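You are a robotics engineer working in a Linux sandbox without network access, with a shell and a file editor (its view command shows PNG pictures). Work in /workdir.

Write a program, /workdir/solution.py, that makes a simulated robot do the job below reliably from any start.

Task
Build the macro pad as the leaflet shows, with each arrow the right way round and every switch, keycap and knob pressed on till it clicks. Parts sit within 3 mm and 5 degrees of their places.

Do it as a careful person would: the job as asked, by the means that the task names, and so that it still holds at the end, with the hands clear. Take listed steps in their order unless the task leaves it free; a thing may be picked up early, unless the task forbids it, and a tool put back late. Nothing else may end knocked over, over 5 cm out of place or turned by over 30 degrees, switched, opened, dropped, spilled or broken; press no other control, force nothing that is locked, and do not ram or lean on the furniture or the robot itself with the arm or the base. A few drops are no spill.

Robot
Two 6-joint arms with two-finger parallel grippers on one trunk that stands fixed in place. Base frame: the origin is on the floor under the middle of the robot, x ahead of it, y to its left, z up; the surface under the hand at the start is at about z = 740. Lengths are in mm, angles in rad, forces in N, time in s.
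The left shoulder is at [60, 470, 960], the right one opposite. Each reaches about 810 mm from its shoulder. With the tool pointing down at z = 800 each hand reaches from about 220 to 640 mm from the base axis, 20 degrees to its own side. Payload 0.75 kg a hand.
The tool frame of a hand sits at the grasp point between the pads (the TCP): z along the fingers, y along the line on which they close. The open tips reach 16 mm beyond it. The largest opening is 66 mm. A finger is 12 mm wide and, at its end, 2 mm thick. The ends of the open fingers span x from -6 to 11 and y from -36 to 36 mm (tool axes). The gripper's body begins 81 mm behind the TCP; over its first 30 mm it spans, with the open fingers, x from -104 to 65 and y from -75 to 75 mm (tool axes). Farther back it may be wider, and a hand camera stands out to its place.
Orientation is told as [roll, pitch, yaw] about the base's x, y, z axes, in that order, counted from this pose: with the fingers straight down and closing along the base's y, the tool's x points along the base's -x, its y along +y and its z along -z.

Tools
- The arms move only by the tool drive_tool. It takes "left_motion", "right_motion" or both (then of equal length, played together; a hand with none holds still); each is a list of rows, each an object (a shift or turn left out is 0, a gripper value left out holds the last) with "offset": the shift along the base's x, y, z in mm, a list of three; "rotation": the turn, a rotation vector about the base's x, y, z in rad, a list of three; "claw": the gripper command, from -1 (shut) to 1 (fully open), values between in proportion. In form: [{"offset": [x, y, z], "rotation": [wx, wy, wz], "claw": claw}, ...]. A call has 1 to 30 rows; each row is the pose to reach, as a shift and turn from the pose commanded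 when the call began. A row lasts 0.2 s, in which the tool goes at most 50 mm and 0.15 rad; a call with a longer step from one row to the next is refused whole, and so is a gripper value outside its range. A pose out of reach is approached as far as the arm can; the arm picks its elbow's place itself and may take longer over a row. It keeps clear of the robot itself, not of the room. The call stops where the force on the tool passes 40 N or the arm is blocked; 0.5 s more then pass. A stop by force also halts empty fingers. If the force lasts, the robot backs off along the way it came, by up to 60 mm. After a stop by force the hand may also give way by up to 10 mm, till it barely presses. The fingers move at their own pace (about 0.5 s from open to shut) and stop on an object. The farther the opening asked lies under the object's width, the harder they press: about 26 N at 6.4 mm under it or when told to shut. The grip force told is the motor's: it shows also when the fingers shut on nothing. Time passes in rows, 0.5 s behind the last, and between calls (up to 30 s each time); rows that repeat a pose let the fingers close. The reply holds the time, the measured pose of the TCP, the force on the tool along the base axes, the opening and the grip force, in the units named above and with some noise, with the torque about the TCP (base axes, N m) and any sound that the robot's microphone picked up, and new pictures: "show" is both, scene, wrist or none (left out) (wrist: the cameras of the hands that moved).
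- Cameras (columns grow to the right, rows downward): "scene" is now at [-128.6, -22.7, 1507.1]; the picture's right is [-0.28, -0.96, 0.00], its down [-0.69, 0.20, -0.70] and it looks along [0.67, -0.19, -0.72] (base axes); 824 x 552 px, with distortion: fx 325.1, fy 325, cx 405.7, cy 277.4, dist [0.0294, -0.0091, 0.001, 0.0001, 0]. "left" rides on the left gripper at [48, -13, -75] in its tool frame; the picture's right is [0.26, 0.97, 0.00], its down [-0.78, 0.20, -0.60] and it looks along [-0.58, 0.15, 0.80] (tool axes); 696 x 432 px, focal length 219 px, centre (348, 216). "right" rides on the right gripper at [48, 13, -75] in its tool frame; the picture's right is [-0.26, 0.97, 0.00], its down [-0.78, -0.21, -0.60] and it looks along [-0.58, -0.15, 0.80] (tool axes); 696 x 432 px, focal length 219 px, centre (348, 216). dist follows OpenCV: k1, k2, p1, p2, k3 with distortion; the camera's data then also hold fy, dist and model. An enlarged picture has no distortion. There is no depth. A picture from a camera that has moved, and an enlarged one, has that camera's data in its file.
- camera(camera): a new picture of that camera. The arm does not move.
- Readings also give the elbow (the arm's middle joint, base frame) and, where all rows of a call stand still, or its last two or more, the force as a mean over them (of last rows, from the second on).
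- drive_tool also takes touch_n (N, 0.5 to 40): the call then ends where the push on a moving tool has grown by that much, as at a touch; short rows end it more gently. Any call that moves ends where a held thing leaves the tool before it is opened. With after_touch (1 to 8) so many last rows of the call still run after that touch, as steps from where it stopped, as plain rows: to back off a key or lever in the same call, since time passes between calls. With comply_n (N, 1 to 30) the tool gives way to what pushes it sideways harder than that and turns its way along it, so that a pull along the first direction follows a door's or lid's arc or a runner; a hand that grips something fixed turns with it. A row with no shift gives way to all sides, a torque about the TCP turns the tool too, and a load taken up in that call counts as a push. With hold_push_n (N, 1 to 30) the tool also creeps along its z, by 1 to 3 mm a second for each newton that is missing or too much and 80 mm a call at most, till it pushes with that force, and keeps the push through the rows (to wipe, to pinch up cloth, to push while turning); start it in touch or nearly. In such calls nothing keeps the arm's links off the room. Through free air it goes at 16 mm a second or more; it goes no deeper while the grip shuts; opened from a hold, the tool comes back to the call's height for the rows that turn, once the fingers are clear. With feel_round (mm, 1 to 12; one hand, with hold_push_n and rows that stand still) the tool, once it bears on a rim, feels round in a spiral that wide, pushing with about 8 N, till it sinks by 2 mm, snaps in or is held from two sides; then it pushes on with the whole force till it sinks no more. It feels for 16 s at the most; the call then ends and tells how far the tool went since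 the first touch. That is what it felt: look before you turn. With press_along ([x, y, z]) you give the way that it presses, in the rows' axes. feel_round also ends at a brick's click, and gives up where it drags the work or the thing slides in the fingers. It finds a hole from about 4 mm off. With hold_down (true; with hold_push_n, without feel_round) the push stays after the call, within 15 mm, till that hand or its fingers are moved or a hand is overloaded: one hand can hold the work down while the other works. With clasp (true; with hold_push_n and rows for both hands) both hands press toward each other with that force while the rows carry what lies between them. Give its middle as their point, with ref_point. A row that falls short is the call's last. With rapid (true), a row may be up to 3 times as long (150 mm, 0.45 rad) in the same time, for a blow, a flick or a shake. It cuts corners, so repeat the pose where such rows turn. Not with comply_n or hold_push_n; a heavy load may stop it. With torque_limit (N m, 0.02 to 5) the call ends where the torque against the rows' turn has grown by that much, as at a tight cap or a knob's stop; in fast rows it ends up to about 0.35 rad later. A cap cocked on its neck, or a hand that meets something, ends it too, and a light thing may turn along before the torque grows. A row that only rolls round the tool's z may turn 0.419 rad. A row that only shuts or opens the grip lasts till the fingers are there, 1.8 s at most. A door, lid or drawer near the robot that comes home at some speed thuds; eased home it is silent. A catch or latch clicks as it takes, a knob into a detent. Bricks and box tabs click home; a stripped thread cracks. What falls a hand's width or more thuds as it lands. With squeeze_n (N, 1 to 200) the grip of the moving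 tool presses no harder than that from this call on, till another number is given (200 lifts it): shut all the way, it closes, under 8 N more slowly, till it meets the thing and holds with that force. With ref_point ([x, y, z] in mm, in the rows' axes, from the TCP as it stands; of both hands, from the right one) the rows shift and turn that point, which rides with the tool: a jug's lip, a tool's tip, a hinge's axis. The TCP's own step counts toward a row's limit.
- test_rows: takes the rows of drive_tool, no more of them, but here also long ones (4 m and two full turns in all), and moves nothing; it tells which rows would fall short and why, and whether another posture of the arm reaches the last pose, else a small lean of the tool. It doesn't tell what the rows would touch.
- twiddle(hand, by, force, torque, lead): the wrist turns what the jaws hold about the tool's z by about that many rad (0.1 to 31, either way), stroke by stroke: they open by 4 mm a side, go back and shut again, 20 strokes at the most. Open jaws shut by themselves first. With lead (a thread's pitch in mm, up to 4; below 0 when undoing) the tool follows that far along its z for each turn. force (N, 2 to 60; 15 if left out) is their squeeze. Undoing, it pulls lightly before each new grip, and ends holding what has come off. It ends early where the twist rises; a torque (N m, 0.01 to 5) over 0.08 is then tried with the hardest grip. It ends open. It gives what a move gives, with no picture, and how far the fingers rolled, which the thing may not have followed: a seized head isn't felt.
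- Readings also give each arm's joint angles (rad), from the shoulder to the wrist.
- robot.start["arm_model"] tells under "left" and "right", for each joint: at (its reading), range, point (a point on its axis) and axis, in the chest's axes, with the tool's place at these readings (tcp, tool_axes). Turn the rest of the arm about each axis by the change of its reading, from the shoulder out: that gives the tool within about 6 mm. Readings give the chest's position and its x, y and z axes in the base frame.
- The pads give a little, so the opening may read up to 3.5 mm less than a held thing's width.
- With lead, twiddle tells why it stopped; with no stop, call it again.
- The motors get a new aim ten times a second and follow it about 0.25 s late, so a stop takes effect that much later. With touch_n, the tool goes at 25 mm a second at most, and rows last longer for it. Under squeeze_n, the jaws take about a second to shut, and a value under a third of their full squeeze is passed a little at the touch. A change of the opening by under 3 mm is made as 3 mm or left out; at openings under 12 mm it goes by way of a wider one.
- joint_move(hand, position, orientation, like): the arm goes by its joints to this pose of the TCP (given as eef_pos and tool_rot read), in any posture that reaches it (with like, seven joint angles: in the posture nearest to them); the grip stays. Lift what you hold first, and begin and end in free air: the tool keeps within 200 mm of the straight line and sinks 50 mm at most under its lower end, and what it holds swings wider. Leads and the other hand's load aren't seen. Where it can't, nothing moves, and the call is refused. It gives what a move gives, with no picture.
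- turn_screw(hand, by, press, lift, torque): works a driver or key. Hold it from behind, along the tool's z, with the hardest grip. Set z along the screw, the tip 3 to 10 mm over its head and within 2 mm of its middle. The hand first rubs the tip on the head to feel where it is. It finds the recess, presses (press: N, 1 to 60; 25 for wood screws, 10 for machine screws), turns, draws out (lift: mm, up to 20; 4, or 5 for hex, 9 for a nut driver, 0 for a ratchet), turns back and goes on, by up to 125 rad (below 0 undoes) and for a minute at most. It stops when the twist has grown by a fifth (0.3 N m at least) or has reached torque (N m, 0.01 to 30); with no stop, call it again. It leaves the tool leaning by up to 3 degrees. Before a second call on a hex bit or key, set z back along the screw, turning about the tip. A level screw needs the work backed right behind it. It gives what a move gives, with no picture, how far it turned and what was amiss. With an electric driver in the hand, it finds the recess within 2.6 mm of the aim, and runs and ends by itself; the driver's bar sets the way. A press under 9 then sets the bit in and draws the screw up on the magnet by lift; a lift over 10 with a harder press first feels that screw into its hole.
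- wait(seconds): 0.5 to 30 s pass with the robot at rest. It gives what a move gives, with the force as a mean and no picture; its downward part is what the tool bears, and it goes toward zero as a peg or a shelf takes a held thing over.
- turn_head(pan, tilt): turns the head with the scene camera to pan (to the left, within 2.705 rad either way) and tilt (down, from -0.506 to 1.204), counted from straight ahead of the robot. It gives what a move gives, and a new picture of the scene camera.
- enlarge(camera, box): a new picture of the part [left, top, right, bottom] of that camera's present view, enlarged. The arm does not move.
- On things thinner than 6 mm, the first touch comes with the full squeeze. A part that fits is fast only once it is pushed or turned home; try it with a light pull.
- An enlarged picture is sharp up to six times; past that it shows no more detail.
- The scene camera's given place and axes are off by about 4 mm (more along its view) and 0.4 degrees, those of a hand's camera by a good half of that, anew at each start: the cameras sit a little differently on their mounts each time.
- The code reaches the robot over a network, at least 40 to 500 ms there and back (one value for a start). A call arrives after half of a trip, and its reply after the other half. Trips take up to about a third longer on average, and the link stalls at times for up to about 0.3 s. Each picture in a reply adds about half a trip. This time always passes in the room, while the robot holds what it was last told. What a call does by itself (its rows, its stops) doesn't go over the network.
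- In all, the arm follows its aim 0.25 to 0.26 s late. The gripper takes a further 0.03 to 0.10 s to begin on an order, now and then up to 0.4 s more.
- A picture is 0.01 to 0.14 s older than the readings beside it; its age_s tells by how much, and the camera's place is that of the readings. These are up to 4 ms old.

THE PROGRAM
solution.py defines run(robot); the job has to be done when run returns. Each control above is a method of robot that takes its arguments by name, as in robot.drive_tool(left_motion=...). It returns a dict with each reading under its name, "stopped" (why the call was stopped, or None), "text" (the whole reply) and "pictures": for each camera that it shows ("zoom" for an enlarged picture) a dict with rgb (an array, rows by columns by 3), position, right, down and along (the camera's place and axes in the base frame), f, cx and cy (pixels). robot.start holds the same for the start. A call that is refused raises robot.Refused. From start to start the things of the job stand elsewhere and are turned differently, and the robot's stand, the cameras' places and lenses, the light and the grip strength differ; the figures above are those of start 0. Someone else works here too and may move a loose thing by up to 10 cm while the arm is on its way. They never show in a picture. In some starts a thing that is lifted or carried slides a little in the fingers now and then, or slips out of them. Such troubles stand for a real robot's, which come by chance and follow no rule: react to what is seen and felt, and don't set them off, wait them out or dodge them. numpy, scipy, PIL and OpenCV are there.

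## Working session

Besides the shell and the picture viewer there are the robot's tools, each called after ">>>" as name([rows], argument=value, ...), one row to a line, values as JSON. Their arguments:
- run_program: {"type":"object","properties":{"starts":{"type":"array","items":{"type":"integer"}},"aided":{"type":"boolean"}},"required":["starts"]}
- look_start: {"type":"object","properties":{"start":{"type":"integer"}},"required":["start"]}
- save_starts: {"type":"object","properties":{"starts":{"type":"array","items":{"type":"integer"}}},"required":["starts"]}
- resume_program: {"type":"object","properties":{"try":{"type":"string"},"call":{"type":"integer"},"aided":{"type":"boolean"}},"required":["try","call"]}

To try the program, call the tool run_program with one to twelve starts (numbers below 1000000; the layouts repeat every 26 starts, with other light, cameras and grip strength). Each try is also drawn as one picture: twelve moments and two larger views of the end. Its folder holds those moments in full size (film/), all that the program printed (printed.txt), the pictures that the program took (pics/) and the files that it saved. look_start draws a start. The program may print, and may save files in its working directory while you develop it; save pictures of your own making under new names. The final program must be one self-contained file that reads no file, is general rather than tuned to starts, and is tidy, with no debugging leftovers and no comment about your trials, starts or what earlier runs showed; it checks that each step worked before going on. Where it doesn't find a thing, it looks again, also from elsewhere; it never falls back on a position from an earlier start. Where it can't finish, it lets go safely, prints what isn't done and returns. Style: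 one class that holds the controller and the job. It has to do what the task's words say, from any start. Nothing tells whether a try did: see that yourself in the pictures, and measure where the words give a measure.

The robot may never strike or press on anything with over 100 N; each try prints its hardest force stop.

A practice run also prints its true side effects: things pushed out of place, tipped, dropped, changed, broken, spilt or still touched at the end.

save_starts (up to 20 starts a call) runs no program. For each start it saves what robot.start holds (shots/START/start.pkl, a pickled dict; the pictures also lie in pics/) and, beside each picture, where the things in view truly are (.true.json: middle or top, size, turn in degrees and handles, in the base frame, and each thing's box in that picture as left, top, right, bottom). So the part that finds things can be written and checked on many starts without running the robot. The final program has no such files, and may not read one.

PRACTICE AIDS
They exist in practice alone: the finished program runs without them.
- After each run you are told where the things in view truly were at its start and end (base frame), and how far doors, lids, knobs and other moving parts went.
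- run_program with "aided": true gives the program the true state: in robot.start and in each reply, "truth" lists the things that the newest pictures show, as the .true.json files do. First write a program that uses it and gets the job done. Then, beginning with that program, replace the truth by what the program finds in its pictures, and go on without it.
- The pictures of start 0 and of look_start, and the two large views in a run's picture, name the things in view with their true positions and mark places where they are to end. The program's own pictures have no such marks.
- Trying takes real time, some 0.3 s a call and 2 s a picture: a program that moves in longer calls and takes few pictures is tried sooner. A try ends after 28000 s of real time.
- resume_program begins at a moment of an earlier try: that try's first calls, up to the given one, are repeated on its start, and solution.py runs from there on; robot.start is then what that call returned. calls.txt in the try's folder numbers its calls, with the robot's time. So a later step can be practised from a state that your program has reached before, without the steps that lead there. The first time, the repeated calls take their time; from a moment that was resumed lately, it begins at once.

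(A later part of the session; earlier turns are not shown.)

>>> run_program(starts=[1056,1058,286,287,288,289,290,291,292,293,294,295], aided=true)

```text
start 1056: the program ran to its end; ended at 1192 s after 497 calls; force stops 0; side effects: none; picture: runs/050_start1056/film.png
truly, at the start (base frame, mm): macro pad case middle [528.0, -6.0, 750.0], turned 4.0 degrees; keypad circuit board middle [565.0, 82.0, 749.0], turned -177.0 degrees; switch plate middle [315.0, -53.0, 756.0], turned -113.0 degrees; key switch middle [454.0, 72.0, 748.0], turned -127.0 degrees; red keycap middle [499.0, -83.0, 746.0], turned -24.0 degrees; key switch middle [420.0, 34.0, 748.0], turned -110.0 degrees; orange keycap middle [554.0, -156.0, 746.0], turned 180.0 degrees; key switch middle [476.0, 217.0, 748.0], turned -64.0 degrees; yellow keycap middle [451.0, -145.0, 746.0], turned -95.0 degrees; key switch middle [390.0, 138.0, 748.0], turned -95.0 degrees; green keycap middle [445.0, -97.0, 746.0], turned -111.0 degrees; key switch middle [469.0, 144.0, 748.0], turned -59.0 degrees; blue keycap middle [387.0, -192.0, 746.0], turned 96.0 degrees; key switch middle [520.0, 180.0, 748.0], turned -102.0 degrees; purple keycap middle [512.0, -182.0, 746.0], turned 137.0 degrees; gold knob middle [611.0, 125.0, 748.0], turned 4.0 degrees
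truly, at the end (base frame, mm): macro pad case middle [386.0, -79.0, 750.0], turned 64.0 degrees; keypad circuit board middle [385.0, -77.0, 761.0], turned 64.0 degrees; switch plate middle [385.0, -77.0, 756.0], turned 64.0 degrees; key switch middle [387.0, -102.0, 762.0], turned 155.0 degrees; red keycap middle [352.0, -113.0, 769.0], turned 64.0 degrees; key switch middle [398.0, -80.0, 762.0], turned -26.0 degrees; orange keycap middle [363.0, -90.0, 769.0], turned 64.0 degrees; key switch middle [374.0, -68.0, 762.0], turned 154.0 degrees; yellow keycap middle [374.0, -68.0, 769.0], turned -26.0 degrees; key switch middle [376.0, -125.0, 762.0], turned -114.0 degrees; green keycap middle [376.0, -125.0, 769.0], turned 63.0 degrees; key switch middle [352.0, -113.0, 762.0], turned -115.0 degrees; blue keycap middle [387.0, -102.0, 769.0], turned 64.0 degrees; key switch middle [363.0, -90.0, 762.0], turned -26.0 degrees; purple keycap middle [398.0, -80.0, 769.0], turned 64.0 degrees; gold knob middle [390.0, -36.0, 769.0], turned 24.0 degrees
The macro pad is built.
B-B-B+P+s+s+s+s+s+s+c+c+c+c+c+c+kk+k+ real 1742

start 1058: the program ran to its end; ended at 952 s after 470 calls; force stops 0; side effects: none; picture: runs/050_start1058/film.png
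truly, at the start (base frame, mm): macro pad case middle [536.0, 97.0, 750.0], turned 12.0 degrees; keypad circuit board middle [478.0, -96.0, 755.0], turned -41.0 degrees; switch plate middle [314.0, -26.0, 756.0], turned -101.0 degrees; key switch middle [399.0, 248.0, 748.0], turned -138.0 degrees; red keycap middle [592.0, -74.0, 746.0], turned -63.0 degrees; key switch middle [418.0, 183.0, 748.0], turned -75.0 degrees; orange keycap middle [486.0, -10.0, 746.0], turned 71.0 degrees; key switch middle [449.0, 246.0, 748.0], turned -60.0 degrees; yellow keycap middle [529.0, -162.0, 746.0], turned 92.0 degrees; key switch middle [428.0, 131.0, 748.0], turned -53.0 degrees; green keycap middle [420.0, -59.0, 746.0], turned -156.0 degrees; key switch middle [475.0, 182.0, 748.0], turned -89.0 degrees; blue keycap middle [397.0, -202.0, 746.0], turned -149.0 degrees; key switch middle [537.0, 228.0, 748.0], turned -61.0 degrees; purple keycap middle [316.0, -131.0, 746.0], turned -71.0 degrees; gold knob middle [593.0, 197.0, 748.0], turned 142.0 degrees
truly, at the end (base frame, mm): macro pad case middle [406.0, 68.0, 750.0], turned -67.0 degrees; keypad circuit board middle [409.0, 69.0, 761.0], turned -67.0 degrees; switch plate middle [409.0, 69.0, 756.0], turned -67.0 degrees; key switch middle [423.0, 71.0, 762.0], turned 113.0 degrees; red keycap middle [403.0, 116.0, 769.0], turned 23.0 degrees; key switch middle [378.0, 106.0, 762.0], turned -67.0 degrees; orange keycap middle [413.0, 93.0, 769.0], turned -67.0 degrees; key switch middle [388.0, 83.0, 762.0], turned -67.0 degrees; yellow keycap middle [423.0, 71.0, 769.0], turned 113.0 degrees; key switch middle [413.0, 93.0, 762.0], turned -68.0 degrees; green keycap middle [378.0, 106.0, 769.0], turned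 -65.0 degrees; key switch middle [403.0, 116.0, 762.0], turned -157.0 degrees; blue keycap middle [388.0, 83.0, 769.0], turned -67.0 degrees; key switch middle [398.0, 60.0, 762.0], turned -67.0 degrees; purple keycap middle [398.0, 60.0, 769.0], turned -67.0 degrees; gold knob middle [437.0, 37.0, 769.0], turned 168.0 degrees
Trouble: the yellow is not where it was
The macro pad is built.
B+P+s+s+s+s+s+s+c+c+c+c+c+c+k+k+ real 1380

start 286: the program ran to its end; ended at 874 s after 429 calls; force stops 0; side effects: none; picture: runs/050_start286/film.png
truly, at the start (base frame, mm): macro pad case middle [520.0, -60.0, 750.0], turned -145.0 degrees; keypad circuit board middle [389.0, -315.0, 749.0], turned 157.0 degrees; switch plate middle [338.0, -146.0, 756.0], turned -78.0 degrees; key switch middle [338.0, 86.0, 748.0], turned -123.0 degrees; red keycap middle [602.0, -212.0, 746.0], turned -87.0 degrees; key switch middle [377.0, 59.0, 748.0], turned -100.0 degrees; orange keycap middle [559.0, -158.0, 746.0], turned 74.0 degrees; key switch middle [462.0, 75.0, 748.0], turned -88.0 degrees; yellow keycap middle [500.0, -217.0, 746.0], turned 22.0 degrees; key switch middle [405.0, -48.0, 748.0], turned -119.0 degrees; green keycap middle [425.0, -188.0, 746.0], turned -156.0 degrees; key switch middle [509.0, 85.0, 748.0], turned -72.0 degrees; blue keycap middle [451.0, -297.0, 746.0], turned 90.0 degrees; key switch middle [424.0, 68.0, 748.0], turned -70.0 degrees; purple keycap middle [382.0, -262.0, 746.0], turned 100.0 degrees; gold knob middle [563.0, 117.0, 748.0], turned 20.0 degrees
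truly, at the end (base frame, mm): macro pad case middle [452.0, -119.0, 750.0], turned -174.0 degrees; keypad circuit board middle [452.0, -122.0, 761.0], turned -174.0 degrees; switch plate middle [452.0, -122.0, 756.0], turned -174.0 degrees; key switch middle [447.0, -109.0, 762.0], turned -84.0 degrees; red keycap middle [499.0, -130.0, 769.0], turned -85.0 degrees; key switch middle [497.0, -104.0, 762.0], turned -175.0 degrees; orange keycap middle [475.0, -133.0, 769.0], turned -173.0 degrees; key switch middle [499.0, -130.0, 762.0], turned -83.0 degrees; yellow keycap middle [450.0, -136.0, 769.0], turned 6.0 degrees; key switch middle [472.0, -106.0, 762.0], turned -174.0 degrees; green keycap middle [497.0, -104.0, 769.0], turned -174.0 degrees; key switch middle [450.0, -136.0, 762.0], turned -84.0 degrees; blue keycap middle [472.0, -106.0, 769.0], turned -174.0 degrees; key switch middle [475.0, -133.0, 762.0], turned -83.0 degrees; purple keycap middle [447.0, -109.0, 769.0], turned -174.0 degrees; gold knob middle [414.0, -140.0, 769.0], turned -149.0 degrees
The macro pad is built.
B+P+s+s+s+s+s+s+c+c+c+c+c+c+k+k+ real 1331

start 287: the program ran to its end; ended at 824 s after 395 calls; force stops 0; side effects: none; picture: runs/050_start287/film.png
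truly, at the start (base frame, mm): macro pad case middle [466.0, 1.0, 750.0], turned -103.0 degrees; keypad circuit board middle [450.0, 195.0, 764.0], turned 175.0 degrees; switch plate middle [310.0, -56.0, 756.0], turned -80.0 degrees; key switch middle [398.0, 220.0, 748.0], turned -111.0 degrees; red keycap middle [595.0, -95.0, 746.0], turned -78.0 degrees; key switch middle [398.0, 169.0, 748.0], turned -102.0 degrees; orange keycap middle [439.0, -133.0, 746.0], turned 65.0 degrees; yellow keycap middle [534.0, -134.0, 746.0], turned -127.0 degrees; key switch middle [447.0, 159.0, 748.0], turned -102.0 degrees; green keycap middle [482.0, -155.0, 746.0], turned 82.0 degrees; blue keycap middle [430.0, -197.0, 746.0], turned -130.0 degrees; key switch middle [496.0, 148.0, 748.0], turned -102.0 degrees; purple keycap middle [468.0, -238.0, 746.0], turned 141.0 degrees; gold knob middle [552.0, 70.0, 748.0], turned 70.0 degrees; silver knob middle [555.0, -88.0, 748.0], turned -60.0 degrees; board rest middle [330.0, 85.0, 747.0], turned -90.0 degrees
truly, at the end (base frame, mm): macro pad case middle [396.0, -8.0, 750.0], turned -57.0 degrees; keypad circuit board middle [397.0, -7.0, 761.0], turned -57.0 degrees; switch plate middle [397.0, -7.0, 756.0], turned -56.0 degrees; key switch middle [374.0, 3.0, 762.0], turned -57.0 degrees; red keycap middle [383.0, 39.0, 769.0], turned -57.0 degrees; key switch middle [361.0, 24.0, 762.0], turned -147.0 degrees; orange keycap middle [397.0, 18.0, 769.0], turned -58.0 degrees; key switch middle [388.0, -18.0, 762.0], turned 124.0 degrees; yellow keycap middle [411.0, -3.0, 769.0], turned -148.0 degrees; key switch middle [383.0, 39.0, 762.0], turned -59.0 degrees; green keycap middle [361.0, 24.0, 769.0], turned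 -56.0 degrees; key switch middle [397.0, 18.0, 762.0], turned 122.0 degrees; blue keycap middle [374.0, 3.0, 769.0], turned -58.0 degrees; key switch middle [411.0, -3.0, 762.0], turned -147.0 degrees; purple keycap middle [388.0, -18.0, 769.0], turned -57.0 degrees; gold knob middle [431.0, -33.0, 769.0], turned 106.0 degrees
Trouble: the switch is not where it was
The macro pad is built.
B+P+s+s+s+s+s+s+c+c+c+c+c+c+k+k+ real 1317

start 288: the program ran to its end; ended at 828 s after 394 calls; force stops 0; side effects: none; picture: runs/050_start288/film.png
truly, at the start (base frame, mm): macro pad case middle [535.0, 79.0, 750.0], turned -145.0 degrees; keypad circuit board middle [349.0, 139.0, 760.0], turned 133.0 degrees; switch plate middle [299.0, -68.0, 756.0], turned -94.0 degrees; key switch middle [408.0, 239.0, 748.0], turned -100.0 degrees; red keycap middle [568.0, -49.0, 746.0], turned -71.0 degrees; key switch middle [403.0, 147.0, 748.0], turned -104.0 degrees; orange keycap middle [396.0, 18.0, 746.0], turned -6.0 degrees; key switch middle [471.0, 219.0, 748.0], turned -97.0 degrees; yellow keycap middle [423.0, -195.0, 746.0], turned 60.0 degrees; key switch middle [458.0, 187.0, 748.0], turned -83.0 degrees; green keycap middle [479.0, -155.0, 746.0], turned 178.0 degrees; key switch middle [572.0, 242.0, 748.0], turned -61.0 degrees; blue keycap middle [570.0, -101.0, 746.0], turned -7.0 degrees; key switch middle [533.0, 228.0, 748.0], turned -100.0 degrees; purple keycap middle [466.0, -54.0, 746.0], turned -58.0 degrees; gold knob middle [586.0, 199.0, 748.0], turned -165.0 degrees
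truly, at the end (base frame, mm): macro pad case middle [395.0, 42.0, 750.0], turned -53.0 degrees; keypad circuit board middle [397.0, 42.0, 761.0], turned -53.0 degrees; switch plate middle [397.0, 43.0, 756.0], turned -53.0 degrees; key switch middle [389.0, 31.0, 762.0], turned -52.0 degrees; red keycap middle [380.0, 87.0, 769.0], turned -54.0 degrees; key switch middle [374.0, 51.0, 762.0], turned -142.0 degrees; orange keycap middle [395.0, 67.0, 769.0], turned -52.0 degrees; key switch middle [359.0, 71.0, 762.0], turned -143.0 degrees; yellow keycap middle [410.0, 47.0, 769.0], turned -142.0 degrees; key switch middle [395.0, 67.0, 762.0], turned -142.0 degrees; green keycap middle [359.0, 71.0, 769.0], turned -53.0 degrees; key switch middle [380.0, 87.0, 762.0], turned -143.0 degrees; blue keycap middle [374.0, 51.0, 769.0], turned -54.0 degrees; key switch middle [410.0, 47.0, 762.0], turned -143.0 degrees; purple keycap middle [389.0, 31.0, 769.0], turned -54.0 degrees; gold knob middle [432.0, 19.0, 769.0], turned -144.0 degrees
Trouble: stopped in row 4 (left hand): the held thing left the tool; the commanded pose is now the measured one
The macro pad is built.
B+P+s+s+s+s+s+s+c+c+c+c+c+c+k+k+ real 1242

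start 289: the program ran to its end; ended at 1107 s after 434 calls; force stops 0; side effects: none; picture: runs/050_start289/film.png
truly, at the start (base frame, mm): macro pad case middle [451.0, -55.0, 750.0], turned 2.0 degrees; keypad circuit board middle [492.0, 64.0, 765.0], turned 92.0 degrees; switch plate middle [327.0, -243.0, 756.0], turned -101.0 degrees; key switch middle [416.0, 123.0, 748.0], turned -60.0 degrees; red keycap middle [416.0, -219.0, 746.0], turned -33.0 degrees; key switch middle [405.0, 42.0, 748.0], turned -57.0 degrees; orange keycap middle [622.0, -237.0, 746.0], turned 37.0 degrees; key switch middle [470.0, 85.0, 748.0], turned -90.0 degrees; yellow keycap middle [569.0, -237.0, 746.0], turned 39.0 degrees; key switch middle [470.0, 35.0, 748.0], turned -90.0 degrees; green keycap middle [557.0, -138.0, 746.0], turned 64.0 degrees; blue keycap middle [495.0, -317.0, 746.0], turned -57.0 degrees; purple keycap middle [405.0, -261.0, 746.0], turned -74.0 degrees; gold knob middle [558.0, 107.0, 748.0], turned 108.0 degrees; silver knob middle [474.0, -191.0, 748.0], turned -56.0 degrees; board rest middle [330.0, -15.0, 747.0], turned -90.0 degrees
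truly, at the end (base frame, mm): macro pad case middle [421.0, -76.0, 750.0], turned 105.0 degrees; keypad circuit board middle [419.0, -77.0, 761.0], turned 105.0 degrees; switch plate middle [419.0, -77.0, 756.0], turned 105.0 degrees; key switch middle [445.0, -118.0, 762.0], turned -73.0 degrees; red keycap middle [419.0, -125.0, 769.0], turned 15.0 degrees; key switch middle [438.0, -94.0, 762.0], turned 19.0 degrees; orange keycap middle [412.0, -101.0, 769.0], turned 106.0 degrees; key switch middle [405.0, -77.0, 762.0], turned -164.0 degrees; yellow keycap middle [405.0, -77.0, 769.0], turned 106.0 degrees; key switch middle [431.0, -70.0, 762.0], turned -166.0 degrees; green keycap middle [445.0, -118.0, 769.0], turned 106.0 degrees; key switch middle [419.0, -125.0, 762.0], turned 106.0 degrees; blue keycap middle [438.0, -94.0, 769.0], turned 104.0 degrees; key switch middle [412.0, -101.0, 762.0], turned 105.0 degrees; purple keycap middle [431.0, -70.0, 769.0], turned 105.0 degrees; gold knob middle [396.0, -42.0, 769.0], turned 122.0 degrees
The macro pad is built.
B+P+s+s+s+s+s+s+c+c+c+c+c+c+k+k+ real 1555

start 290: the program ran to its end; ended at 879 s after 422 calls; force stops 0; side effects: none; picture: runs/050_start290/film.png
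truly, at the start (base frame, mm): macro pad case middle [519.0, 32.0, 750.0], turned -119.0 degrees; keypad circuit board middle [321.0, 157.0, 760.0], turned 77.0 degrees; switch plate middle [302.0, -92.0, 756.0], turned -101.0 degrees; key switch middle [436.0, 216.0, 748.0], turned -108.0 degrees; red keycap middle [499.0, -164.0, 746.0], turned -112.0 degrees; key switch middle [420.0, 13.0, 748.0], turned -86.0 degrees; orange keycap middle [404.0, -45.0, 746.0], turned 170.0 degrees; key switch middle [420.0, 123.0, 748.0], turned -113.0 degrees; yellow keycap middle [406.0, -171.0, 746.0], turned 9.0 degrees; key switch middle [464.0, 151.0, 748.0], turned -70.0 degrees; green keycap middle [497.0, -102.0, 746.0], turned -89.0 degrees; key switch middle [562.0, 199.0, 748.0], turned -68.0 degrees; blue keycap middle [470.0, -239.0, 746.0], turned -110.0 degrees; key switch middle [424.0, 89.0, 748.0], turned -84.0 degrees; purple keycap middle [377.0, -108.0, 746.0], turned 75.0 degrees; gold knob middle [562.0, 152.0, 748.0], turned -19.0 degrees
truly, at the end (base frame, mm): macro pad case middle [364.0, -8.0, 750.0], turned -30.0 degrees; keypad circuit board middle [365.0, -6.0, 761.0], turned -29.0 degrees; switch plate middle [365.0, -6.0, 756.0], turned -30.0 degrees; key switch middle [318.0, 5.0, 762.0], turned -28.0 degrees; red keycap middle [332.0, 28.0, 769.0], turned -120.0 degrees; key switch middle [375.0, 4.0, 762.0], turned -30.0 degrees; orange keycap middle [353.0, 16.0, 769.0], turned -30.0 degrees; key switch middle [340.0, -7.0, 762.0], turned -118.0 degrees; yellow keycap middle [375.0, 4.0, 769.0], turned 61.0 degrees; key switch middle [353.0, 16.0, 762.0], turned -29.0 degrees; green keycap middle [318.0, 5.0, 769.0], turned -29.0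 degrees; key switch middle [332.0, 28.0, 762.0], turned -28.0 degrees; blue keycap middle [340.0, -7.0, 769.0], turned -30.0 degrees; key switch middle [362.0, -20.0, 762.0], turned -118.0 degrees; purple keycap middle [362.0, -20.0, 769.0], turned -29.0 degrees; gold knob middle [406.0, -14.0, 769.0], turned -78.0 degrees
Trouble: the silver is not where it was
The macro pad is built.
B+P+s+s+s+s+s+s+c+c+c+c+c+c+k+k+ real 1339

start 291: the program ran to its end; ended at 983 s after 478 calls; force stops 0; side effects: none; picture: runs/050_start291/film.png
truly, at the start (base frame, mm): macro pad case middle [550.0, 64.0, 750.0], turned -84.0 degrees; keypad circuit board middle [336.0, 143.0, 757.0], turned -111.0 degrees; switch plate middle [304.0, -51.0, 756.0], turned -85.0 degrees; key switch middle [420.0, 270.0, 748.0], turned -100.0 degrees; red keycap middle [472.0, 21.0, 746.0], turned 58.0 degrees; key switch middle [442.0, 66.0, 748.0], turned -75.0 degrees; orange keycap middle [574.0, -42.0, 746.0], turned 167.0 degrees; key switch middle [418.0, 233.0, 748.0], turned -86.0 degrees; yellow keycap middle [565.0, -97.0, 746.0], turned -141.0 degrees; key switch middle [553.0, 199.0, 748.0], turned -93.0 degrees; green keycap middle [461.0, -76.0, 746.0], turned 138.0 degrees; key switch middle [469.0, 260.0, 748.0], turned -114.0 degrees; blue keycap middle [460.0, -174.0, 746.0], turned -170.0 degrees; key switch middle [473.0, 172.0, 748.0], turned -60.0 degrees; purple keycap middle [403.0, -80.0, 746.0], turned 129.0 degrees; gold knob middle [590.0, 212.0, 748.0], turned -32.0 degrees
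truly, at the end (base frame, mm): macro pad case middle [462.0, 151.0, 750.0], turned 25.0 degrees; keypad circuit board middle [461.0, 154.0, 761.0], turned 25.0 degrees; switch plate middle [461.0, 154.0, 756.0], turned 25.0 degrees; key switch middle [470.0, 144.0, 762.0], turned -66.0 degrees; red keycap middle [414.0, 147.0, 769.0], turned 115.0 degrees; key switch middle [436.0, 158.0, 762.0], turned -65.0 degrees; orange keycap middle [436.0, 158.0, 769.0], turned 25.0 degrees; key switch middle [459.0, 168.0, 762.0], turned -156.0 degrees; yellow keycap middle [459.0, 168.0, 769.0], turned 25.0 degrees; key switch middle [425.0, 123.0, 762.0], turned -154.0 degrees; green keycap middle [425.0, 123.0, 769.0], turned 24.0 degrees; key switch middle [448.0, 133.0, 762.0], turned 115.0 degrees; blue keycap middle [448.0, 133.0, 769.0], turned 25.0 degrees; key switch middle [414.0, 147.0, 762.0], turned -64.0 degrees; purple keycap middle [470.0, 144.0, 769.0], turned 25.0 degrees; gold knob middle [492.0, 183.0, 769.0], turned 38.0 degrees
Trouble: the board is not where it was
The macro pad is built.
B+P+s+s+s+s+s+s+c+c+c+c+c+c+k+k+ real 1519

start 292: the program ran to its end; ended at 967 s after 431 calls; force stops 0; side effects: none; picture: runs/050_start292/film.png
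truly, at the start (base frame, mm): macro pad case middle [474.0, 110.0, 750.0], turned 139.0 degrees; keypad circuit board middle [333.0, 302.0, 761.0], turned -162.0 degrees; switch plate middle [337.0, -58.0, 756.0], turned -90.0 degrees; red keycap middle [528.0, -36.0, 746.0], turned 158.0 degrees; key switch middle [392.0, 219.0, 748.0], turned -61.0 degrees; orange keycap middle [472.0, -25.0, 746.0], turned -103.0 degrees; key switch middle [401.0, 329.0, 748.0], turned -61.0 degrees; yellow keycap middle [586.0, -42.0, 746.0], turned -135.0 degrees; key switch middle [467.0, 213.0, 748.0], turned -108.0 degrees; green keycap middle [342.0, 34.0, 746.0], turned -69.0 degrees; key switch middle [585.0, 195.0, 748.0], turned -109.0 degrees; blue keycap middle [472.0, -64.0, 746.0], turned 86.0 degrees; key switch middle [584.0, 156.0, 748.0], turned -82.0 degrees; purple keycap middle [419.0, -103.0, 746.0], turned -77.0 degrees; gold knob middle [474.0, 306.0, 748.0], turned 146.0 degrees; silver knob middle [655.0, -104.0, 748.0], turned -54.0 degrees
truly, at the end (base frame, mm): macro pad case middle [347.0, 45.0, 750.0], turned 15.0 degrees; keypad circuit board middle [347.0, 48.0, 761.0], turned 14.0 degrees; switch plate middle [347.0, 48.0, 756.0], turned 14.0 degrees; key switch middle [299.0, 50.0, 762.0], turned -74.0 degrees; red keycap middle [299.0, 50.0, 769.0], turned 103.0 degrees; key switch middle [305.0, 24.0, 762.0], turned -164.0 degrees; orange keycap middle [323.0, 56.0, 769.0], turned 15.0 degrees; key switch middle [347.0, 62.0, 762.0], turned -76.0 degrees; yellow keycap middle [347.0, 62.0, 769.0], turned -167.0 degrees; key switch middle [354.0, 36.0, 762.0], turned -165.0 degrees; green keycap middle [305.0, 24.0, 769.0], turned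 14.0 degrees; key switch middle [330.0, 30.0, 762.0], turned -73.0 degrees; blue keycap middle [330.0, 30.0, 769.0], turned 14.0 degrees; key switch middle [323.0, 56.0, 762.0], turned 104.0 degrees; purple keycap middle [354.0, 36.0, 769.0], turned 15.0 degrees; gold knob middle [382.0, 71.0, 769.0], turned -178.0 degrees
Trouble: the hand does not get to its place
The macro pad is built.
B+P+s+s+s+s+s+s+c+c+c+c+c+c+k+k+ real 1422

start 293: the program ran to its end; ended at 904 s after 436 calls; force stops 0; side effects: none; picture: runs/050_start293/film.png
truly, at the start (base frame, mm): macro pad case middle [470.0, 109.0, 750.0], turned 169.0 degrees; keypad circuit board middle [338.0, 306.0, 749.0], turned 147.0 degrees; switch plate middle [328.0, 59.0, 756.0], turned -87.0 degrees; key switch middle [462.0, 189.0, 748.0], turned -84.0 degrees; red keycap middle [521.0, -12.0, 746.0], turned -81.0 degrees; key switch middle [382.0, 211.0, 748.0], turned -127.0 degrees; orange keycap middle [471.0, -14.0, 746.0], turned -30.0 degrees; key switch middle [439.0, 283.0, 748.0], turned -110.0 degrees; yellow keycap middle [415.0, -25.0, 746.0], turned -67.0 degrees; key switch middle [579.0, 239.0, 748.0], turned -78.0 degrees; green keycap middle [459.0, 28.0, 746.0], turned 129.0 degrees; key switch middle [488.0, 275.0, 748.0], turned -121.0 degrees; blue keycap middle [512.0, -97.0, 746.0], turned -91.0 degrees; key switch middle [478.0, 237.0, 748.0], turned -80.0 degrees; purple keycap middle [366.0, -108.0, 746.0], turned 160.0 degrees; gold knob middle [567.0, 296.0, 748.0], turned -112.0 degrees
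truly, at the end (base frame, mm): macro pad case middle [435.0, 129.0, 750.0], turned -166.0 degrees; keypad circuit board middle [435.0, 127.0, 761.0], turned -166.0 degrees; switch plate middle [435.0, 127.0, 756.0], turned -165.0 degrees; key switch middle [459.0, 119.0, 762.0], turned -76.0 degrees; red keycap middle [483.0, 125.0, 769.0], turned 15.0 degrees; key switch middle [452.0, 145.0, 762.0], turned -167.0 degrees; orange keycap middle [459.0, 119.0, 769.0], turned -166.0 degrees; key switch middle [477.0, 151.0, 762.0], turned -167.0 degrees; yellow keycap middle [435.0, 113.0, 769.0], turned 15.0 degrees; key switch middle [483.0, 125.0, 762.0], turned -167.0 degrees; green keycap middle [477.0, 151.0, 769.0], turned -163.0 degrees; key switch middle [428.0, 139.0, 762.0], turned -166.0 degrees; blue keycap middle [452.0, 145.0, 769.0], turned -166.0 degrees; key switch middle [435.0, 113.0, 762.0], turned -165.0 degrees; purple keycap middle [428.0, 139.0, 769.0], turned -165.0 degrees; gold knob middle [400.0, 104.0, 769.0], turned -77.0 degrees
The macro pad is built.
B+P+s+s+s+s+s+s+c+c+c+c+c+c+k+k+ real 1343

start 294: the program ran to its end; ended at 1005 s after 433 calls; force stops 0; side effects: none; picture: runs/050_start294/film.png
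truly, at the start (base frame, mm): macro pad case middle [509.0, 13.0, 750.0], turned -56.0 degrees; keypad circuit board middle [336.0, 199.0, 760.0], turned 179.0 degrees; switch plate middle [318.0, -128.0, 756.0], turned -112.0 degrees; key switch middle [321.0, 185.0, 748.0], turned -49.0 degrees; red keycap middle [623.0, -69.0, 746.0], turned 158.0 degrees; key switch middle [367.0, 14.0, 748.0], turned -67.0 degrees; orange keycap middle [456.0, -107.0, 746.0], turned 65.0 degrees; key switch middle [394.0, 55.0, 748.0], turned -68.0 degrees; yellow keycap middle [468.0, -159.0, 746.0], turned -23.0 degrees; key switch middle [445.0, 137.0, 748.0], turned -58.0 degrees; green keycap middle [418.0, -151.0, 746.0], turned -120.0 degrees; key switch middle [428.0, 180.0, 748.0], turned -57.0 degrees; blue keycap middle [525.0, -96.0, 746.0], turned 48.0 degrees; key switch middle [610.0, 25.0, 748.0], turned -58.0 degrees; purple keycap middle [412.0, -245.0, 746.0], turned 139.0 degrees; gold knob middle [600.0, 147.0, 748.0], turned 149.0 degrees
truly, at the end (base frame, mm): macro pad case middle [409.0, -15.0, 750.0], turned -14.0 degrees; keypad circuit board middle [410.0, -13.0, 761.0], turned -14.0 degrees; switch plate middle [410.0, -13.0, 756.0], turned -14.0 degrees; key switch middle [386.0, -20.0, 762.0], turned 166.0 degrees; red keycap middle [369.0, 12.0, 769.0], turned 76.0 degrees; key switch middle [410.0, -27.0, 762.0], turned -104.0 degrees; orange keycap middle [393.0, 6.0, 769.0], turned -14.0 degrees; key switch middle [362.0, -14.0, 762.0], turned -15.0 degrees; yellow keycap middle [417.0, 0.0, 769.0], turned -14.0 degrees; key switch middle [417.0, 0.0, 762.0], turned -104.0 degrees; green keycap middle [362.0, -14.0, 769.0], turned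 -14.0 degrees; key switch middle [369.0, 12.0, 762.0], turned -103.0 degrees; blue keycap middle [386.0, -20.0, 769.0], turned -16.0 degrees; key switch middle [393.0, 6.0, 762.0], turned -105.0 degrees; purple keycap middle [410.0, -27.0, 769.0], turned -15.0 degrees; gold knob middle [452.0, -9.0, 769.0], turned 111.0 degrees
The macro pad is built.
B+P+s+s+s+s+s+s-s+c+c+c+c+c+c+k+k-! real 1455

start 295: the program ran to its end; ended at 1285 s after 501 calls; force stops 0; side effects: none; picture: runs/050_start295/film.png
truly, at the start (base frame, mm): macro pad case middle [521.0, -11.0, 750.0], turned 76.0 degrees; keypad circuit board middle [366.0, 130.0, 762.0], turned -26.0 degrees; switch plate middle [330.0, -85.0, 756.0], turned -90.0 degrees; red keycap middle [418.0, -52.0, 746.0], turned -71.0 degrees; key switch middle [378.0, 92.0, 748.0], turned -93.0 degrees; orange keycap middle [477.0, -134.0, 746.0], turned -162.0 degrees; key switch middle [430.0, 142.0, 748.0], turned -92.0 degrees; yellow keycap middle [476.0, -222.0, 746.0], turned 152.0 degrees; key switch middle [428.0, 92.0, 748.0], turned -92.0 degrees; green keycap middle [384.0, 34.0, 746.0], turned 142.0 degrees; key switch middle [596.0, 184.0, 748.0], turned -97.0 degrees; blue keycap middle [523.0, -164.0, 746.0], turned -73.0 degrees; key switch middle [541.0, 151.0, 748.0], turned -55.0 degrees; purple keycap middle [322.0, -200.0, 746.0], turned -121.0 degrees; gold knob middle [586.0, 107.0, 748.0], turned 170.0 degrees; silver knob middle [626.0, -147.0, 748.0], turned -97.0 degrees
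truly, at the end (base frame, mm): macro pad case middle [416.0, 26.0, 750.0], turned -15.0 degrees; keypad circuit board middle [416.0, 28.0, 761.0], turned -15.0 degrees; switch plate middle [416.0, 28.0, 756.0], turned -15.0 degrees; red keycap middle [376.0, 53.0, 769.0], turned -16.0 degrees; key switch middle [400.0, 47.0, 762.0], turned -14.0 degrees; orange keycap middle [400.0, 47.0, 769.0], turned -15.0 degrees; key switch middle [369.0, 27.0, 762.0], turned -104.0 degrees; yellow keycap middle [424.0, 40.0, 769.0], turned -105.0 degrees; key switch middle [376.0, 53.0, 762.0], turned -104.0 degrees; green keycap middle [369.0, 27.0, 769.0], turned -14.0 degrees; key switch middle [393.0, 21.0, 762.0], turned -104.0 degrees; blue keycap middle [393.0, 21.0, 769.0], turned -15.0 degrees; key switch middle [417.0, 14.0, 762.0], turned -14.0 degrees; purple keycap middle [417.0, 14.0, 769.0], turned -15.0 degrees; gold knob middle [459.0, 31.0, 769.0], turned -158.0 degrees; silver knob middle [452.0, 5.0, 769.0], turned 119.0 degrees
Trouble: stopped in row 3 (right hand): the held thing left the tool; the commanded pose is now the measured one
Trouble: the fingers have missed the silver
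The macro pad is built.
B+P+s+s+s+s+s+s+c+c+c+c+c+c+k+k-kk-! real 1860
```

```bash
cd /workdir; cat xp.py | cut -c1-220; ls runs/050_start1056 | grep -v jpg; cat tmp/insp.py | cut -c1-200
```

```text
import pickle, base64, time, json
np.set_printoptions(precision=2,suppress=True,linewidth=170)
def deg(g): return np.r_[g[:3],np.degrees(g[3:])].round(1)
import sys,types;_m=types.ModuleType("padmod");_m.Record=Record;Record.__module__="padmod";sys.modules["padmod"]=_m
LOG=[]
def log(*a): LOG.append(' '.join(str(x) for x in a));open('log.txt','a').write(LOG[-1]+'\n')
class Spy:
    def __init__(s,robot,n=0): s.r=robot;s.start=robot.start;s.Refused=robot.Refused;s.n=n;s.last=robot.start;s.t0=time.time();s.truth=None
    def __getattr__(s,name):
        def f(**kw):
            r=getattr(s.r,name)(**kw);s.n+=1
            if 'time_s' in r: s.last=r
            if r.get('truth'): s.truth=r['truth'];open('truth.jsonl','a').write(json.dumps([s.n,r['truth']])+'\n')
            extra=[x for x in r['text'].split('\n') if x.strip() and not x.startswith(('left_','right_','time_s','chest','head pan','left joints','right joints','stops so far'))]
            if r.get('stopped') or (extra and name in('drive_tool','joint_move')): log('   !!',s.n,r.get('stopped'),' '.join(extra)[:260])
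            return r
        return f
class XP(MacroPadBuilder):
    STOP=None
    def at(s): return f"[{s.robot.n} {s.robot.last['time_s']:.0f}s]"
    def checkpoint(s):
        r=s.robot;s.robot=None;s.calls=r.n;pickle.dump(s.__dict__,open(f'ck_{r.n:04d}.ck','wb'));s.robot=r
    def match_in(s,view,shape,frame,doubt):
        f=super().match_in(view,shape,frame,doubt)
        log('     fit',s.robot.n,len(shape.corners),round(f.score,2),f.count,deg(gap(frame,f.frame)),'sd',deg(np.sqrt(np.diag(doubt))))
        img=np.ascontiguousarray(view.rgb).copy();p=edge_points(view,shape,f.frame,6)
        for u in project(view,apply(f.frame,p.local)): cv2.circle(img,(int(u[0]*16),int(u[1]*16)),14,(0,255,255),-1,cv2.LINE_AA,4)
        s.k=s.k+1 if getattr(s,'kn',0)==s.robot.n else 0;s.kn=s.robot.n
        cv2.imwrite(f'fit_{s.robot.n:04d}_{s.k}.jpg',img[...,::-1],[1,75])
        open('fits.jsonl','a').write(json.dumps([s.robot.n,len(shape.corners),f.score,(inverse(view.frame)@f.frame).round(5).tolist(),view.frame.round(5).tolist()])+'\n')
        return f
    def scene_view(s):
        v=super().scene_view();cv2.imwrite(f'scene_{s.robot.n:04d}.jpg',v.rgb[...,::-1],[1,94,cv2.IMWRITE_JPEG_SAMPLING_FACTOR,cv2.IMWRITE_JPEG_SAMPLING_FACTOR_444]);pickle.dump((v.frame,v.f,v.middle),open(f'scene_{s.rob
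    def adopt(s,view,things,sightings):
        log('   adopt',things[0].name,len(things),[(round(f.score,2),*f.frame[:2,3].round().tolist()) for f in sightings[:len(things)+1]]);super().adopt(view,things,sightings)
    def survey(s,*a):
        super().survey(*a);log(s.at(),'survey missing',[t.name for t in s.missing()])
    def find_fingers(s,h):
        r=super().find_fingers(h);log('   fingers',r,h.mount[:3,3]-h.told_mount[:3,3]);return r
    def prepare(s):
        super().prepare()
        for h in s.hands: log('   errors',np.degrees(s.errors[h.slot][:8]).round(1),s.errors[h.slot][8].round(1))
    def drive(s,h,stops,opening=None,**kw):
        try: super().drive(h,stops,opening,**kw)
        finally:
            ref=getattr(s,'ref',None)
            if getattr(s,'lay',None) is not None and s.pad.frame is not None: ref=s.pad.frame@s.lay.seat
            if ref is not None and h.load is not None: log('      rel',s.robot.n,deg(gap(np.eye(4),inverse(ref)@s.tool(h)@h.hold)),'F',h.force,'o',h.opening)
            else: log('      drv',s.robot.n,deg(gap(s.true_tool(h,h.plan)[0],s.tool(h))),'F',h.force,'o',h.opening)
    def take(s,t,w):
        T=t.frame@w.grasp
        log(s.at(),'take',t.name,w.hand.name,'ROUGH' if w.rough else '','tool tilt',round(np.pi-tilt_of(T),2),'lean',round(T[2,1],2),'cost',round(w.cost,1),'at',t.frame[:3,3].round(),round(np.degrees(yaw_of(t.frame))),'t
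        return super().take(t,w)
    def true_of(s,t,p):
        c=[x for x in s.robot.truth or [] if {'switch':'key switch','cap':t.name+' keycap','knob':t.name+' knob'}.get(t.kind,t.kind) in x['name']]
        c=min(c,key=lambda x:norm(np.array(x['centre'][:2])-p[:2]),default=None)
        return c and (c['centre'],c.get('tilt'),c.get('yaw'))
    def spot(s,t,place,ways):
        V,F=super().spot(t,place,ways)
        log('     spot',s.robot.n,t.name,place.round(),[(round(f.score,2),f.count,round(np.degrees(tilt_of(f.frame))),'R' if f.resting else '',middle_of(t,f.frame).round().tolist()) for f in F[:3]])
        for v in V:
            pickle.dump(dict(jpg=cv2.imencode('.png',v.rgb)[1],frame=v.frame,f=v.f,middle=v.middle,screens=v.screens,known=v.known,name=t.name,kind=t.kind,place=place,true=s.true_of(t,place),found=[f.frame for f in F]),o
        return V,F
    def inspect(s,t,place):
        r=super().inspect(t,place)
        log(s.at(),'inspect',t.name,place.round(),r,r and (middle_of(t,t.frame).round().tolist(),round(np.degrees(tilt_of(t.frame)))),'true',s.true_of(t,middle_of(t,t.frame) if r else place))
        return r
    def free_spot(s,h):
        f=super().free_spot(h);log(s.at(),'free spot',f[:3,3].round(),'tilt',round(np.degrees(tilt_of(f))));return f
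    def see_load(s,h):
        first=h.first_hold;r=super().see_load(h);log('    load',deg(gap(first,h.hold)),'SLID' if h.first_hold is not first else '','' if r else 'BAD');return r
    def feel_in(s,h,seat,*a):
        T=seat@inverse(h.hold);log(s.at(),'feel',h.load.name,'span',round(norm(wrist_of(h.arm,T))),'q',s.angles_for(h,T),'tilt',round(np.pi-tilt_of(T),2),a);s.ref=seat
        s.tries=getattr(s,'tries',[])+[h.load.kind[0]]
        return super().feel_in(h,seat,*a)
    def let_go(s,h):
        s.ref=None;return super().let_go(h)
    def hover(s,h,*a):
        s.ref=None;return super().hover(h,*a)
    def press(s,h,forces):
        super().press(h,forces);log(s.at(),'pressed',h.load and h.load.name,s.snapped);s.tries=getattr(s,'tries',[])+[('+' if s.snapped else '-') if h.load else ('!' if s.snapped else '?')]
    def check_laid(s,h,t):
        if t.lean or t is s.pad: return super().check_laid(h,t)
        f=t.frame;r=super().check_laid(h,t);g=deg(gap(np.eye(4),inverse(s.pad.frame@t.seat)@f))
        if norm(g[:3])<20: log(s.at(),'laid',t.name,g,r);s.tries=getattr(s,'tries',[])+[t.kind[0].upper()+('+' if r else '-')]
        return r
    def lay_in(s,h):
        s.lay=h.load
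        try: super().lay_in(h)
        finally: s.lay=None
    def recover(s,parts):
        log(s.at(),'RECOVER')
        try: return super().recover(parts)
        except Mishap as m: log(s.at(),'MISHAP',m);raise
    def best_station(s):
        t=time.process_time();w=super().best_station();log(s.at(),'station',round(w.cost,1),'stay',s.station_costs(s.pad.frame[None]).round(1),'pad',s.pad.frame[:2,3].round(),round(np.degrees(yaw_of(s.pad.frame))),'cpu',
    def advance(s,parts):
        s.checkpoint()
        if s.STOP and s.STOP(): raise StopIteration
        try: return super().advance(parts)
        except Mishap as m: log(s.at(),'MISHAP',m);raise
        except (ValueError,cv2.error):
            import traceback;log(traceback.format_exc());raise
def run(robot):
    s=globals().get('XQ',XP)(Spy(robot))
    for blob in globals().get('BLOBS',[]):
        if robot.start['time_s']>0: s.__dict__=pickle.loads(base64.b64decode(blob));s.robot=Spy(robot,s.calls);s.read(robot.start);s.prepare=lambda:None;s.checkpoint=lambda:None
    try: s.run()
    except StopIteration: pass
    except Exception:
        import traceback;print(traceback.format_exc()[-900:])
    print(''.join(getattr(s,'tries',[])),'real',round(time.time()-s.robot.t0))
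calls.txt
ck_0034.ck
ck_0080.ck
ck_0112.ck
ck_0140.ck
ck_0168.ck
ck_0188.ck
ck_0210.ck
ck_0222.ck
ck_0243.ck
ck_0255.ck
ck_0276.ck
ck_0289.ck
ck_0309.ck
ck_0322.ck
ck_0340.ck
ck_0356.ck
ck_0375.ck
ck_0393.ck
ck_0410.ck
ck_0429.ck
ck_0446.ck
ck_0475.ck
film
film.png
fits.jsonl
log.txt
pics
printed.txt
scene_0011.pkl
scene_0034.pkl
scene_0112.pkl
scene_0140.pkl
scene_0168.pkl
solution.py
truth.jsonl
import sys,time;sys.path.insert(0,'/workdir/tmp')
from det2 import *
S=builder()
def load_i(f):
    d=pickle.load(open(f,'rb'));v=Record(rgb=cv2.imdecode(d['jpg'],1),frame=d['frame'],f=d['f'],middle=d['middle'],cues={},screens=d['screens'],known=d.get('known',[]))
    return v,next(t for t in S.things if t.name==d['name']),d
def show(files,out='tmp/m.png',cols=6,w=250):
    ims=[]
    for f in files:
        v,t,d=load_i(f);r=fit_stray(v,t,d['place'],[TABLE,TABLE+18.9][:1+bool(len(v.known))])[0]
        c=np.array(d['true'][0]) if d['true'] and norm(np.array(d['true'][0])-d['place'])<35 else d['place']
        img=draw(v,t.shape,r.frame,sp=7) if r.score else v.rgb.copy()
        u=project(v,c).astype(int);h=int(19*v.f/norm(c-v.frame[:3,3]));img=np.pad(img,((300,300),(300,300),(0,0)))[u[1]+300-h:u[1]+300+h,u[0]+300-h:u[0]+300+h]
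        img=cv2.resize(img,(w,w));cv2.putText(img,f"{f.split('start')[1].replace('/insp_0',':')[:-4]} {r.score:.2f} n{getattr(r,'count',0)} t{np.degrees(tilt_of(r.frame)) if r.score else -1:.0f}/{d['t
    while len(ims)%cols: ims.append(ims[0]*0)
    Image.fromarray(np.concatenate([np.concatenate(ims[i:i+cols],1) for i in range(0,len(ims),cols)])).save(out)
if __name__=='__main__':
    fs=[f for f in sorted(glob.glob(f'runs/{sys.argv[1]}_start*/insp_*.pkl')) if (lambda d:d['kind']==sys.argv[2] and d['true'] and norm(np.array(d['true'][0])-d['place'])<35)(pickle.load(open(f,'rb')
    print(len(fs));t0=time.time();show(fs[:24]);print(time.time()-t0)
```

```bash
cd /workdir; grep -h -B9 "does not get to" runs/050_start292/log.txt | cut -c1-170; echo; grep -h -B9 "have missed" runs/050_start295/log.txt | cut -c1-170; echo; grep -h "inspect" runs/0{46,48,50}_start*/log.txt | grep switch | cut -c1-150 | tail -40; grep -c "fallen short" runs/0{4,5}*_start*/printed.txt | grep -v ":0"
```

```text
      drv 374 [-0.   1.   0.  -0.3 -0.1 -0. ] F [ 0.5 -0.7 -1.5] o 22.9
[374 832s] take silver right ROUGH tool tilt 0.76 lean -0.11 cost 24.4 at [ 655. -107.  740.] 1 tilt 0 stop None
      drv 375 [ 1.2 -0.3  2.9  0.1 -0.4 -0.3] F [ 2.3 -1.1  1.4] o 22.9
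      drv 376 [ 2.2  1.2  2.6  0.3 -0.5 -0.1] F [-1.8 -1.7  1.7] o 34.3
     fit 377 192 0.55 302 [-0.8  2.4  0.3 -0.1 -0.  -8.1] sd [2.6 2.7 0.8 0.3 0.3 6.6]
   !! 378 None right hand out of reach, approached as far as the arm can: row 2 (row 2: joint 2 at its end (1 is at the shoulder); short by 5.0 mm and 0.07 rad)
      drv 378 [ 0.2 -2.1 10.4  0.1 -0.3  4.4] F [-4.4 -4.7  1.4] o 34.3
      drv 379 [-5.3  4.  10.4  0.2  0.4  4.8] F [-0.2  0.1  2. ] o 34.3
      drv 380 [-6.   4.8  9.8  0.3  0.4  4.9] F [ 0.4 -0.2  1.6] o 34.3
[380 850s] MISHAP the hand does not get to its place

[416 1039s] inspect silver [482.   8. 748.] True ([465.0, 6.0, 769.0], 89) true ([466.0, 7.0, 768.0], 89, -68.0)
[416 1039s] take silver right ROUGH tool tilt 0.33 lean 0.29 cost 35.9 at [458.   3. 768.] 23 tilt 89 stop None
      drv 417 [ 0.3  1.2 -1.  -0.1  0.1  0.3] F [-0.2  0.8  1. ] o 25.9
     fit 418 192 0.49 265 [-0.1 -0.7  1.1  0.2  0.2  0.2] sd [2.3 2.3 0.7 2.  1.  3.5]
      drv 419 [-1.  -0.4 -1.4  0.   0.1 -0.2] F [1.9 1.7 0.4] o 25.9
      drv 420 [-1.5 -1.1 -0.7 -0.3  0.2 -0.2] F [-1.3 -1.6  0.1] o 25.9
      drv 421 [-0.4  0.2  0.1  0.1 -0.1  0.1] F [1.8 0.7 0.8] o 25.9
      drv 422 [ 2.8 -0.8  3.5  0.6 -0.2 -0.2] F [-2.5 -3.1  6.8] o 0.0
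      drv 423 [ 2.9 -0.9  3.4  0.6 -0.2 -0.2] F [-1.5 -2.1  6.4] o 0.0
[423 1065s] MISHAP the fingers have missed the silver

[230 456s] inspect switch [375. 161. 746.] True ([374.0, 161.0, 746.0], 0) true ([379.0, 160.0, 748.0], 0, -83.0)
[250 496s] inspect switch [572. 213. 746.] True ([572.0, 214.0, 746.0], 0) true ([576.0, 211.0, 748.0], 0, 152.0)
[115 200s] inspect switch [490. 273. 746.] True ([491.0, 273.0, 746.0], 0) true ([495.0, 273.0, 748.0], 0, -99.0)
[134 245s] inspect switch [455. 219. 746.] True ([456.0, 219.0, 746.0], 0) true ([459.0, 219.0, 748.0], 0, -87.0)
[165 309s] inspect switch [409.  67. 767.] True ([412.0, 71.0, 761.0], 1) true ([415.0, 71.0, 763.0], 0, -169.0)
[173 333s] inspect switch [374. 225. 746.] False False true ([433.0, 147.0, 748.0], 0, -117.0)
[186 353s] inspect switch [429. 147. 746.] True ([430.0, 147.0, 746.0], 0) true ([433.0, 147.0, 748.0], 0, -117.0)
[206 397s] inspect switch [579. 194. 746.] True ([579.0, 194.0, 746.0], 0) true ([583.0, 194.0, 748.0], 0, -113.0)
[238 464s] inspect switch [386.  44. 767.] True ([384.0, 44.0, 762.0], 2) true ([388.0, 44.0, 763.0], 0, -170.0)
[248 491s] inspect switch [549. 133. 746.] True ([548.0, 133.0, 746.0], 0) true ([552.0, 133.0, 748.0], 0, -75.0)
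[269 536s] inspect switch [487. 321. 746.] True ([486.0, 322.0, 746.0], 0) true ([491.0, 321.0, 748.0], 0, -126.0)
[191 355s] inspect switch [458.  74. 746.] True ([460.0, 72.0, 746.0], 0) true ([462.0, 75.0, 748.0], 0, -88.0)
[207 397s] inspect switch [388. -23. 746.] True ([391.0, -21.0, 746.0], 0) true ([394.0, -21.0, 748.0], 0, -114.0)
[233 456s] inspect switch [506.  84. 746.] True ([505.0, 81.0, 746.0], 0) true ([509.0, 85.0, 748.0], 0, -72.0)
[249 498s] inspect switch [388. -24. 746.] True ([390.0, -22.0, 746.0], 0) true ([393.0, -22.0, 748.0], 0, -35.0)
[280 563s] inspect switch [ 461. -103.  767.] True ([452.0, -108.0, 764.0], 39) true ([456.0, -108.0, 765.0], 39, -69.0)
[293 602s] inspect switch [ 495. -328.  746.] True ([498.0, -327.0, 746.0], 0) true ([503.0, -324.0, 748.0], 0, -97.0)
[317 661s] inspect switch [401. 137. 746.] True ([402.0, 137.0, 746.0], 0) true ([403.0, 138.0, 748.0], 0, -76.0)
[336 708s] inspect switch [388. -23. 746.] True ([388.0, -20.0, 746.0], 0) true ([392.0, -20.0, 748.0], 0, -123.0)
[169 309s] inspect switch [372.  77. 767.] True ([367.0, 79.0, 764.0], 3) true ([373.0, 80.0, 763.0], 0, -139.0)
[202 374s] inspect switch [403. 238. 746.] True ([403.0, 237.0, 746.0], 0) true ([407.0, 239.0, 748.0], 0, -100.0)
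[221 412s] inspect switch [466. 218. 746.] True ([466.0, 217.0, 746.0], 0) true ([471.0, 220.0, 748.0], 0, -97.0)
[241 455s] inspect switch [398. 146. 746.] True ([398.0, 146.0, 746.0], 0) true ([403.0, 147.0, 748.0], 0, -104.0)
[269 518s] inspect switch [567. 240. 746.] True ([567.0, 240.0, 746.0], 0) true ([572.0, 242.0, 748.0], 0, -61.0)
[112 208s] inspect switch [408.  38. 746.] True ([411.0, 40.0, 746.0], 0) true ([405.0, 42.0, 748.0], 0, -57.0)
[134 272s] inspect switch [473.  31. 746.] True ([477.0, 32.0, 746.0], 0) true ([470.0, 35.0, 748.0], 0, -90.0)
[155 323s] inspect switch [524.  81. 746.] True ([528.0, 81.0, 746.0], 0) true ([520.0, 85.0, 748.0], 0, -90.0)
[170 352s] inspect switch [473.  81. 746.] True ([477.0, 81.0, 746.0], 0) true ([470.0, 85.0, 748.0], 0, -90.0)
[193 405s] inspect switch [524.  31. 746.] True ([528.0, 34.0, 746.0], 0) true ([520.0, 35.0, 748.0], 0, -90.0)
[215 454s] inspect switch [420. 120. 746.] True ([422.0, 123.0, 746.0], 0) true ([416.0, 123.0, 748.0], 0, -60.0)
[241 503s] inspect switch [315.  75. 746.] True ([315.0, 77.0, 746.0], 0) true ([311.0, 77.0, 748.0], 0, -105.0)
[280 581s] inspect switch [605.  61. 746.] True ([608.0, 64.0, 746.0], 0) true ([601.0, 64.0, 748.0], 0, -84.0)
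[115 208s] inspect switch [394. 177. 746.] True ([393.0, 178.0, 746.0], 0) true ([397.0, 170.0, 748.0], 0, -102.0)
[135 253s] inspect switch [391. 101. 746.] True ([390.0, 103.0, 746.0], 0) true ([393.0, 94.0, 748.0], 0, -91.0)
[157 300s] inspect switch [393. 228. 746.] True ([392.0, 226.0, 746.0], 0) true ([396.0, 221.0, 748.0], 0, -112.0)
[176 344s] inspect switch [503. 206. 746.] True ([505.0, 207.0, 746.0], 0) true ([506.0, 198.0, 748.0], 0, -102.0)
[198 393s] inspect switch [494. 157. 746.] True ([492.0, 159.0, 746.0], 0) true ([496.0, 148.0, 748.0], 0, -102.0)
[218 436s] inspect switch [453. 217. 746.] True ([451.0, 218.0, 746.0], 0) true ([456.0, 209.0, 748.0], 0, -102.0)
[96 216s] inspect switch [380. -32. 748.] False False true ([405.0, 42.0, 748.0], 0, -57.0)
[101 237s] inspect switch [458.  34. 748.] True ([469.0, 32.0, 746.0], 0) true ([470.0, 35.0, 748.0], 0, -90.0)
runs/040_start79/printed.txt:1
runs/040_start83/printed.txt:2
runs/046_start224/printed.txt:2
runs/049_start1056/printed.txt:2
```

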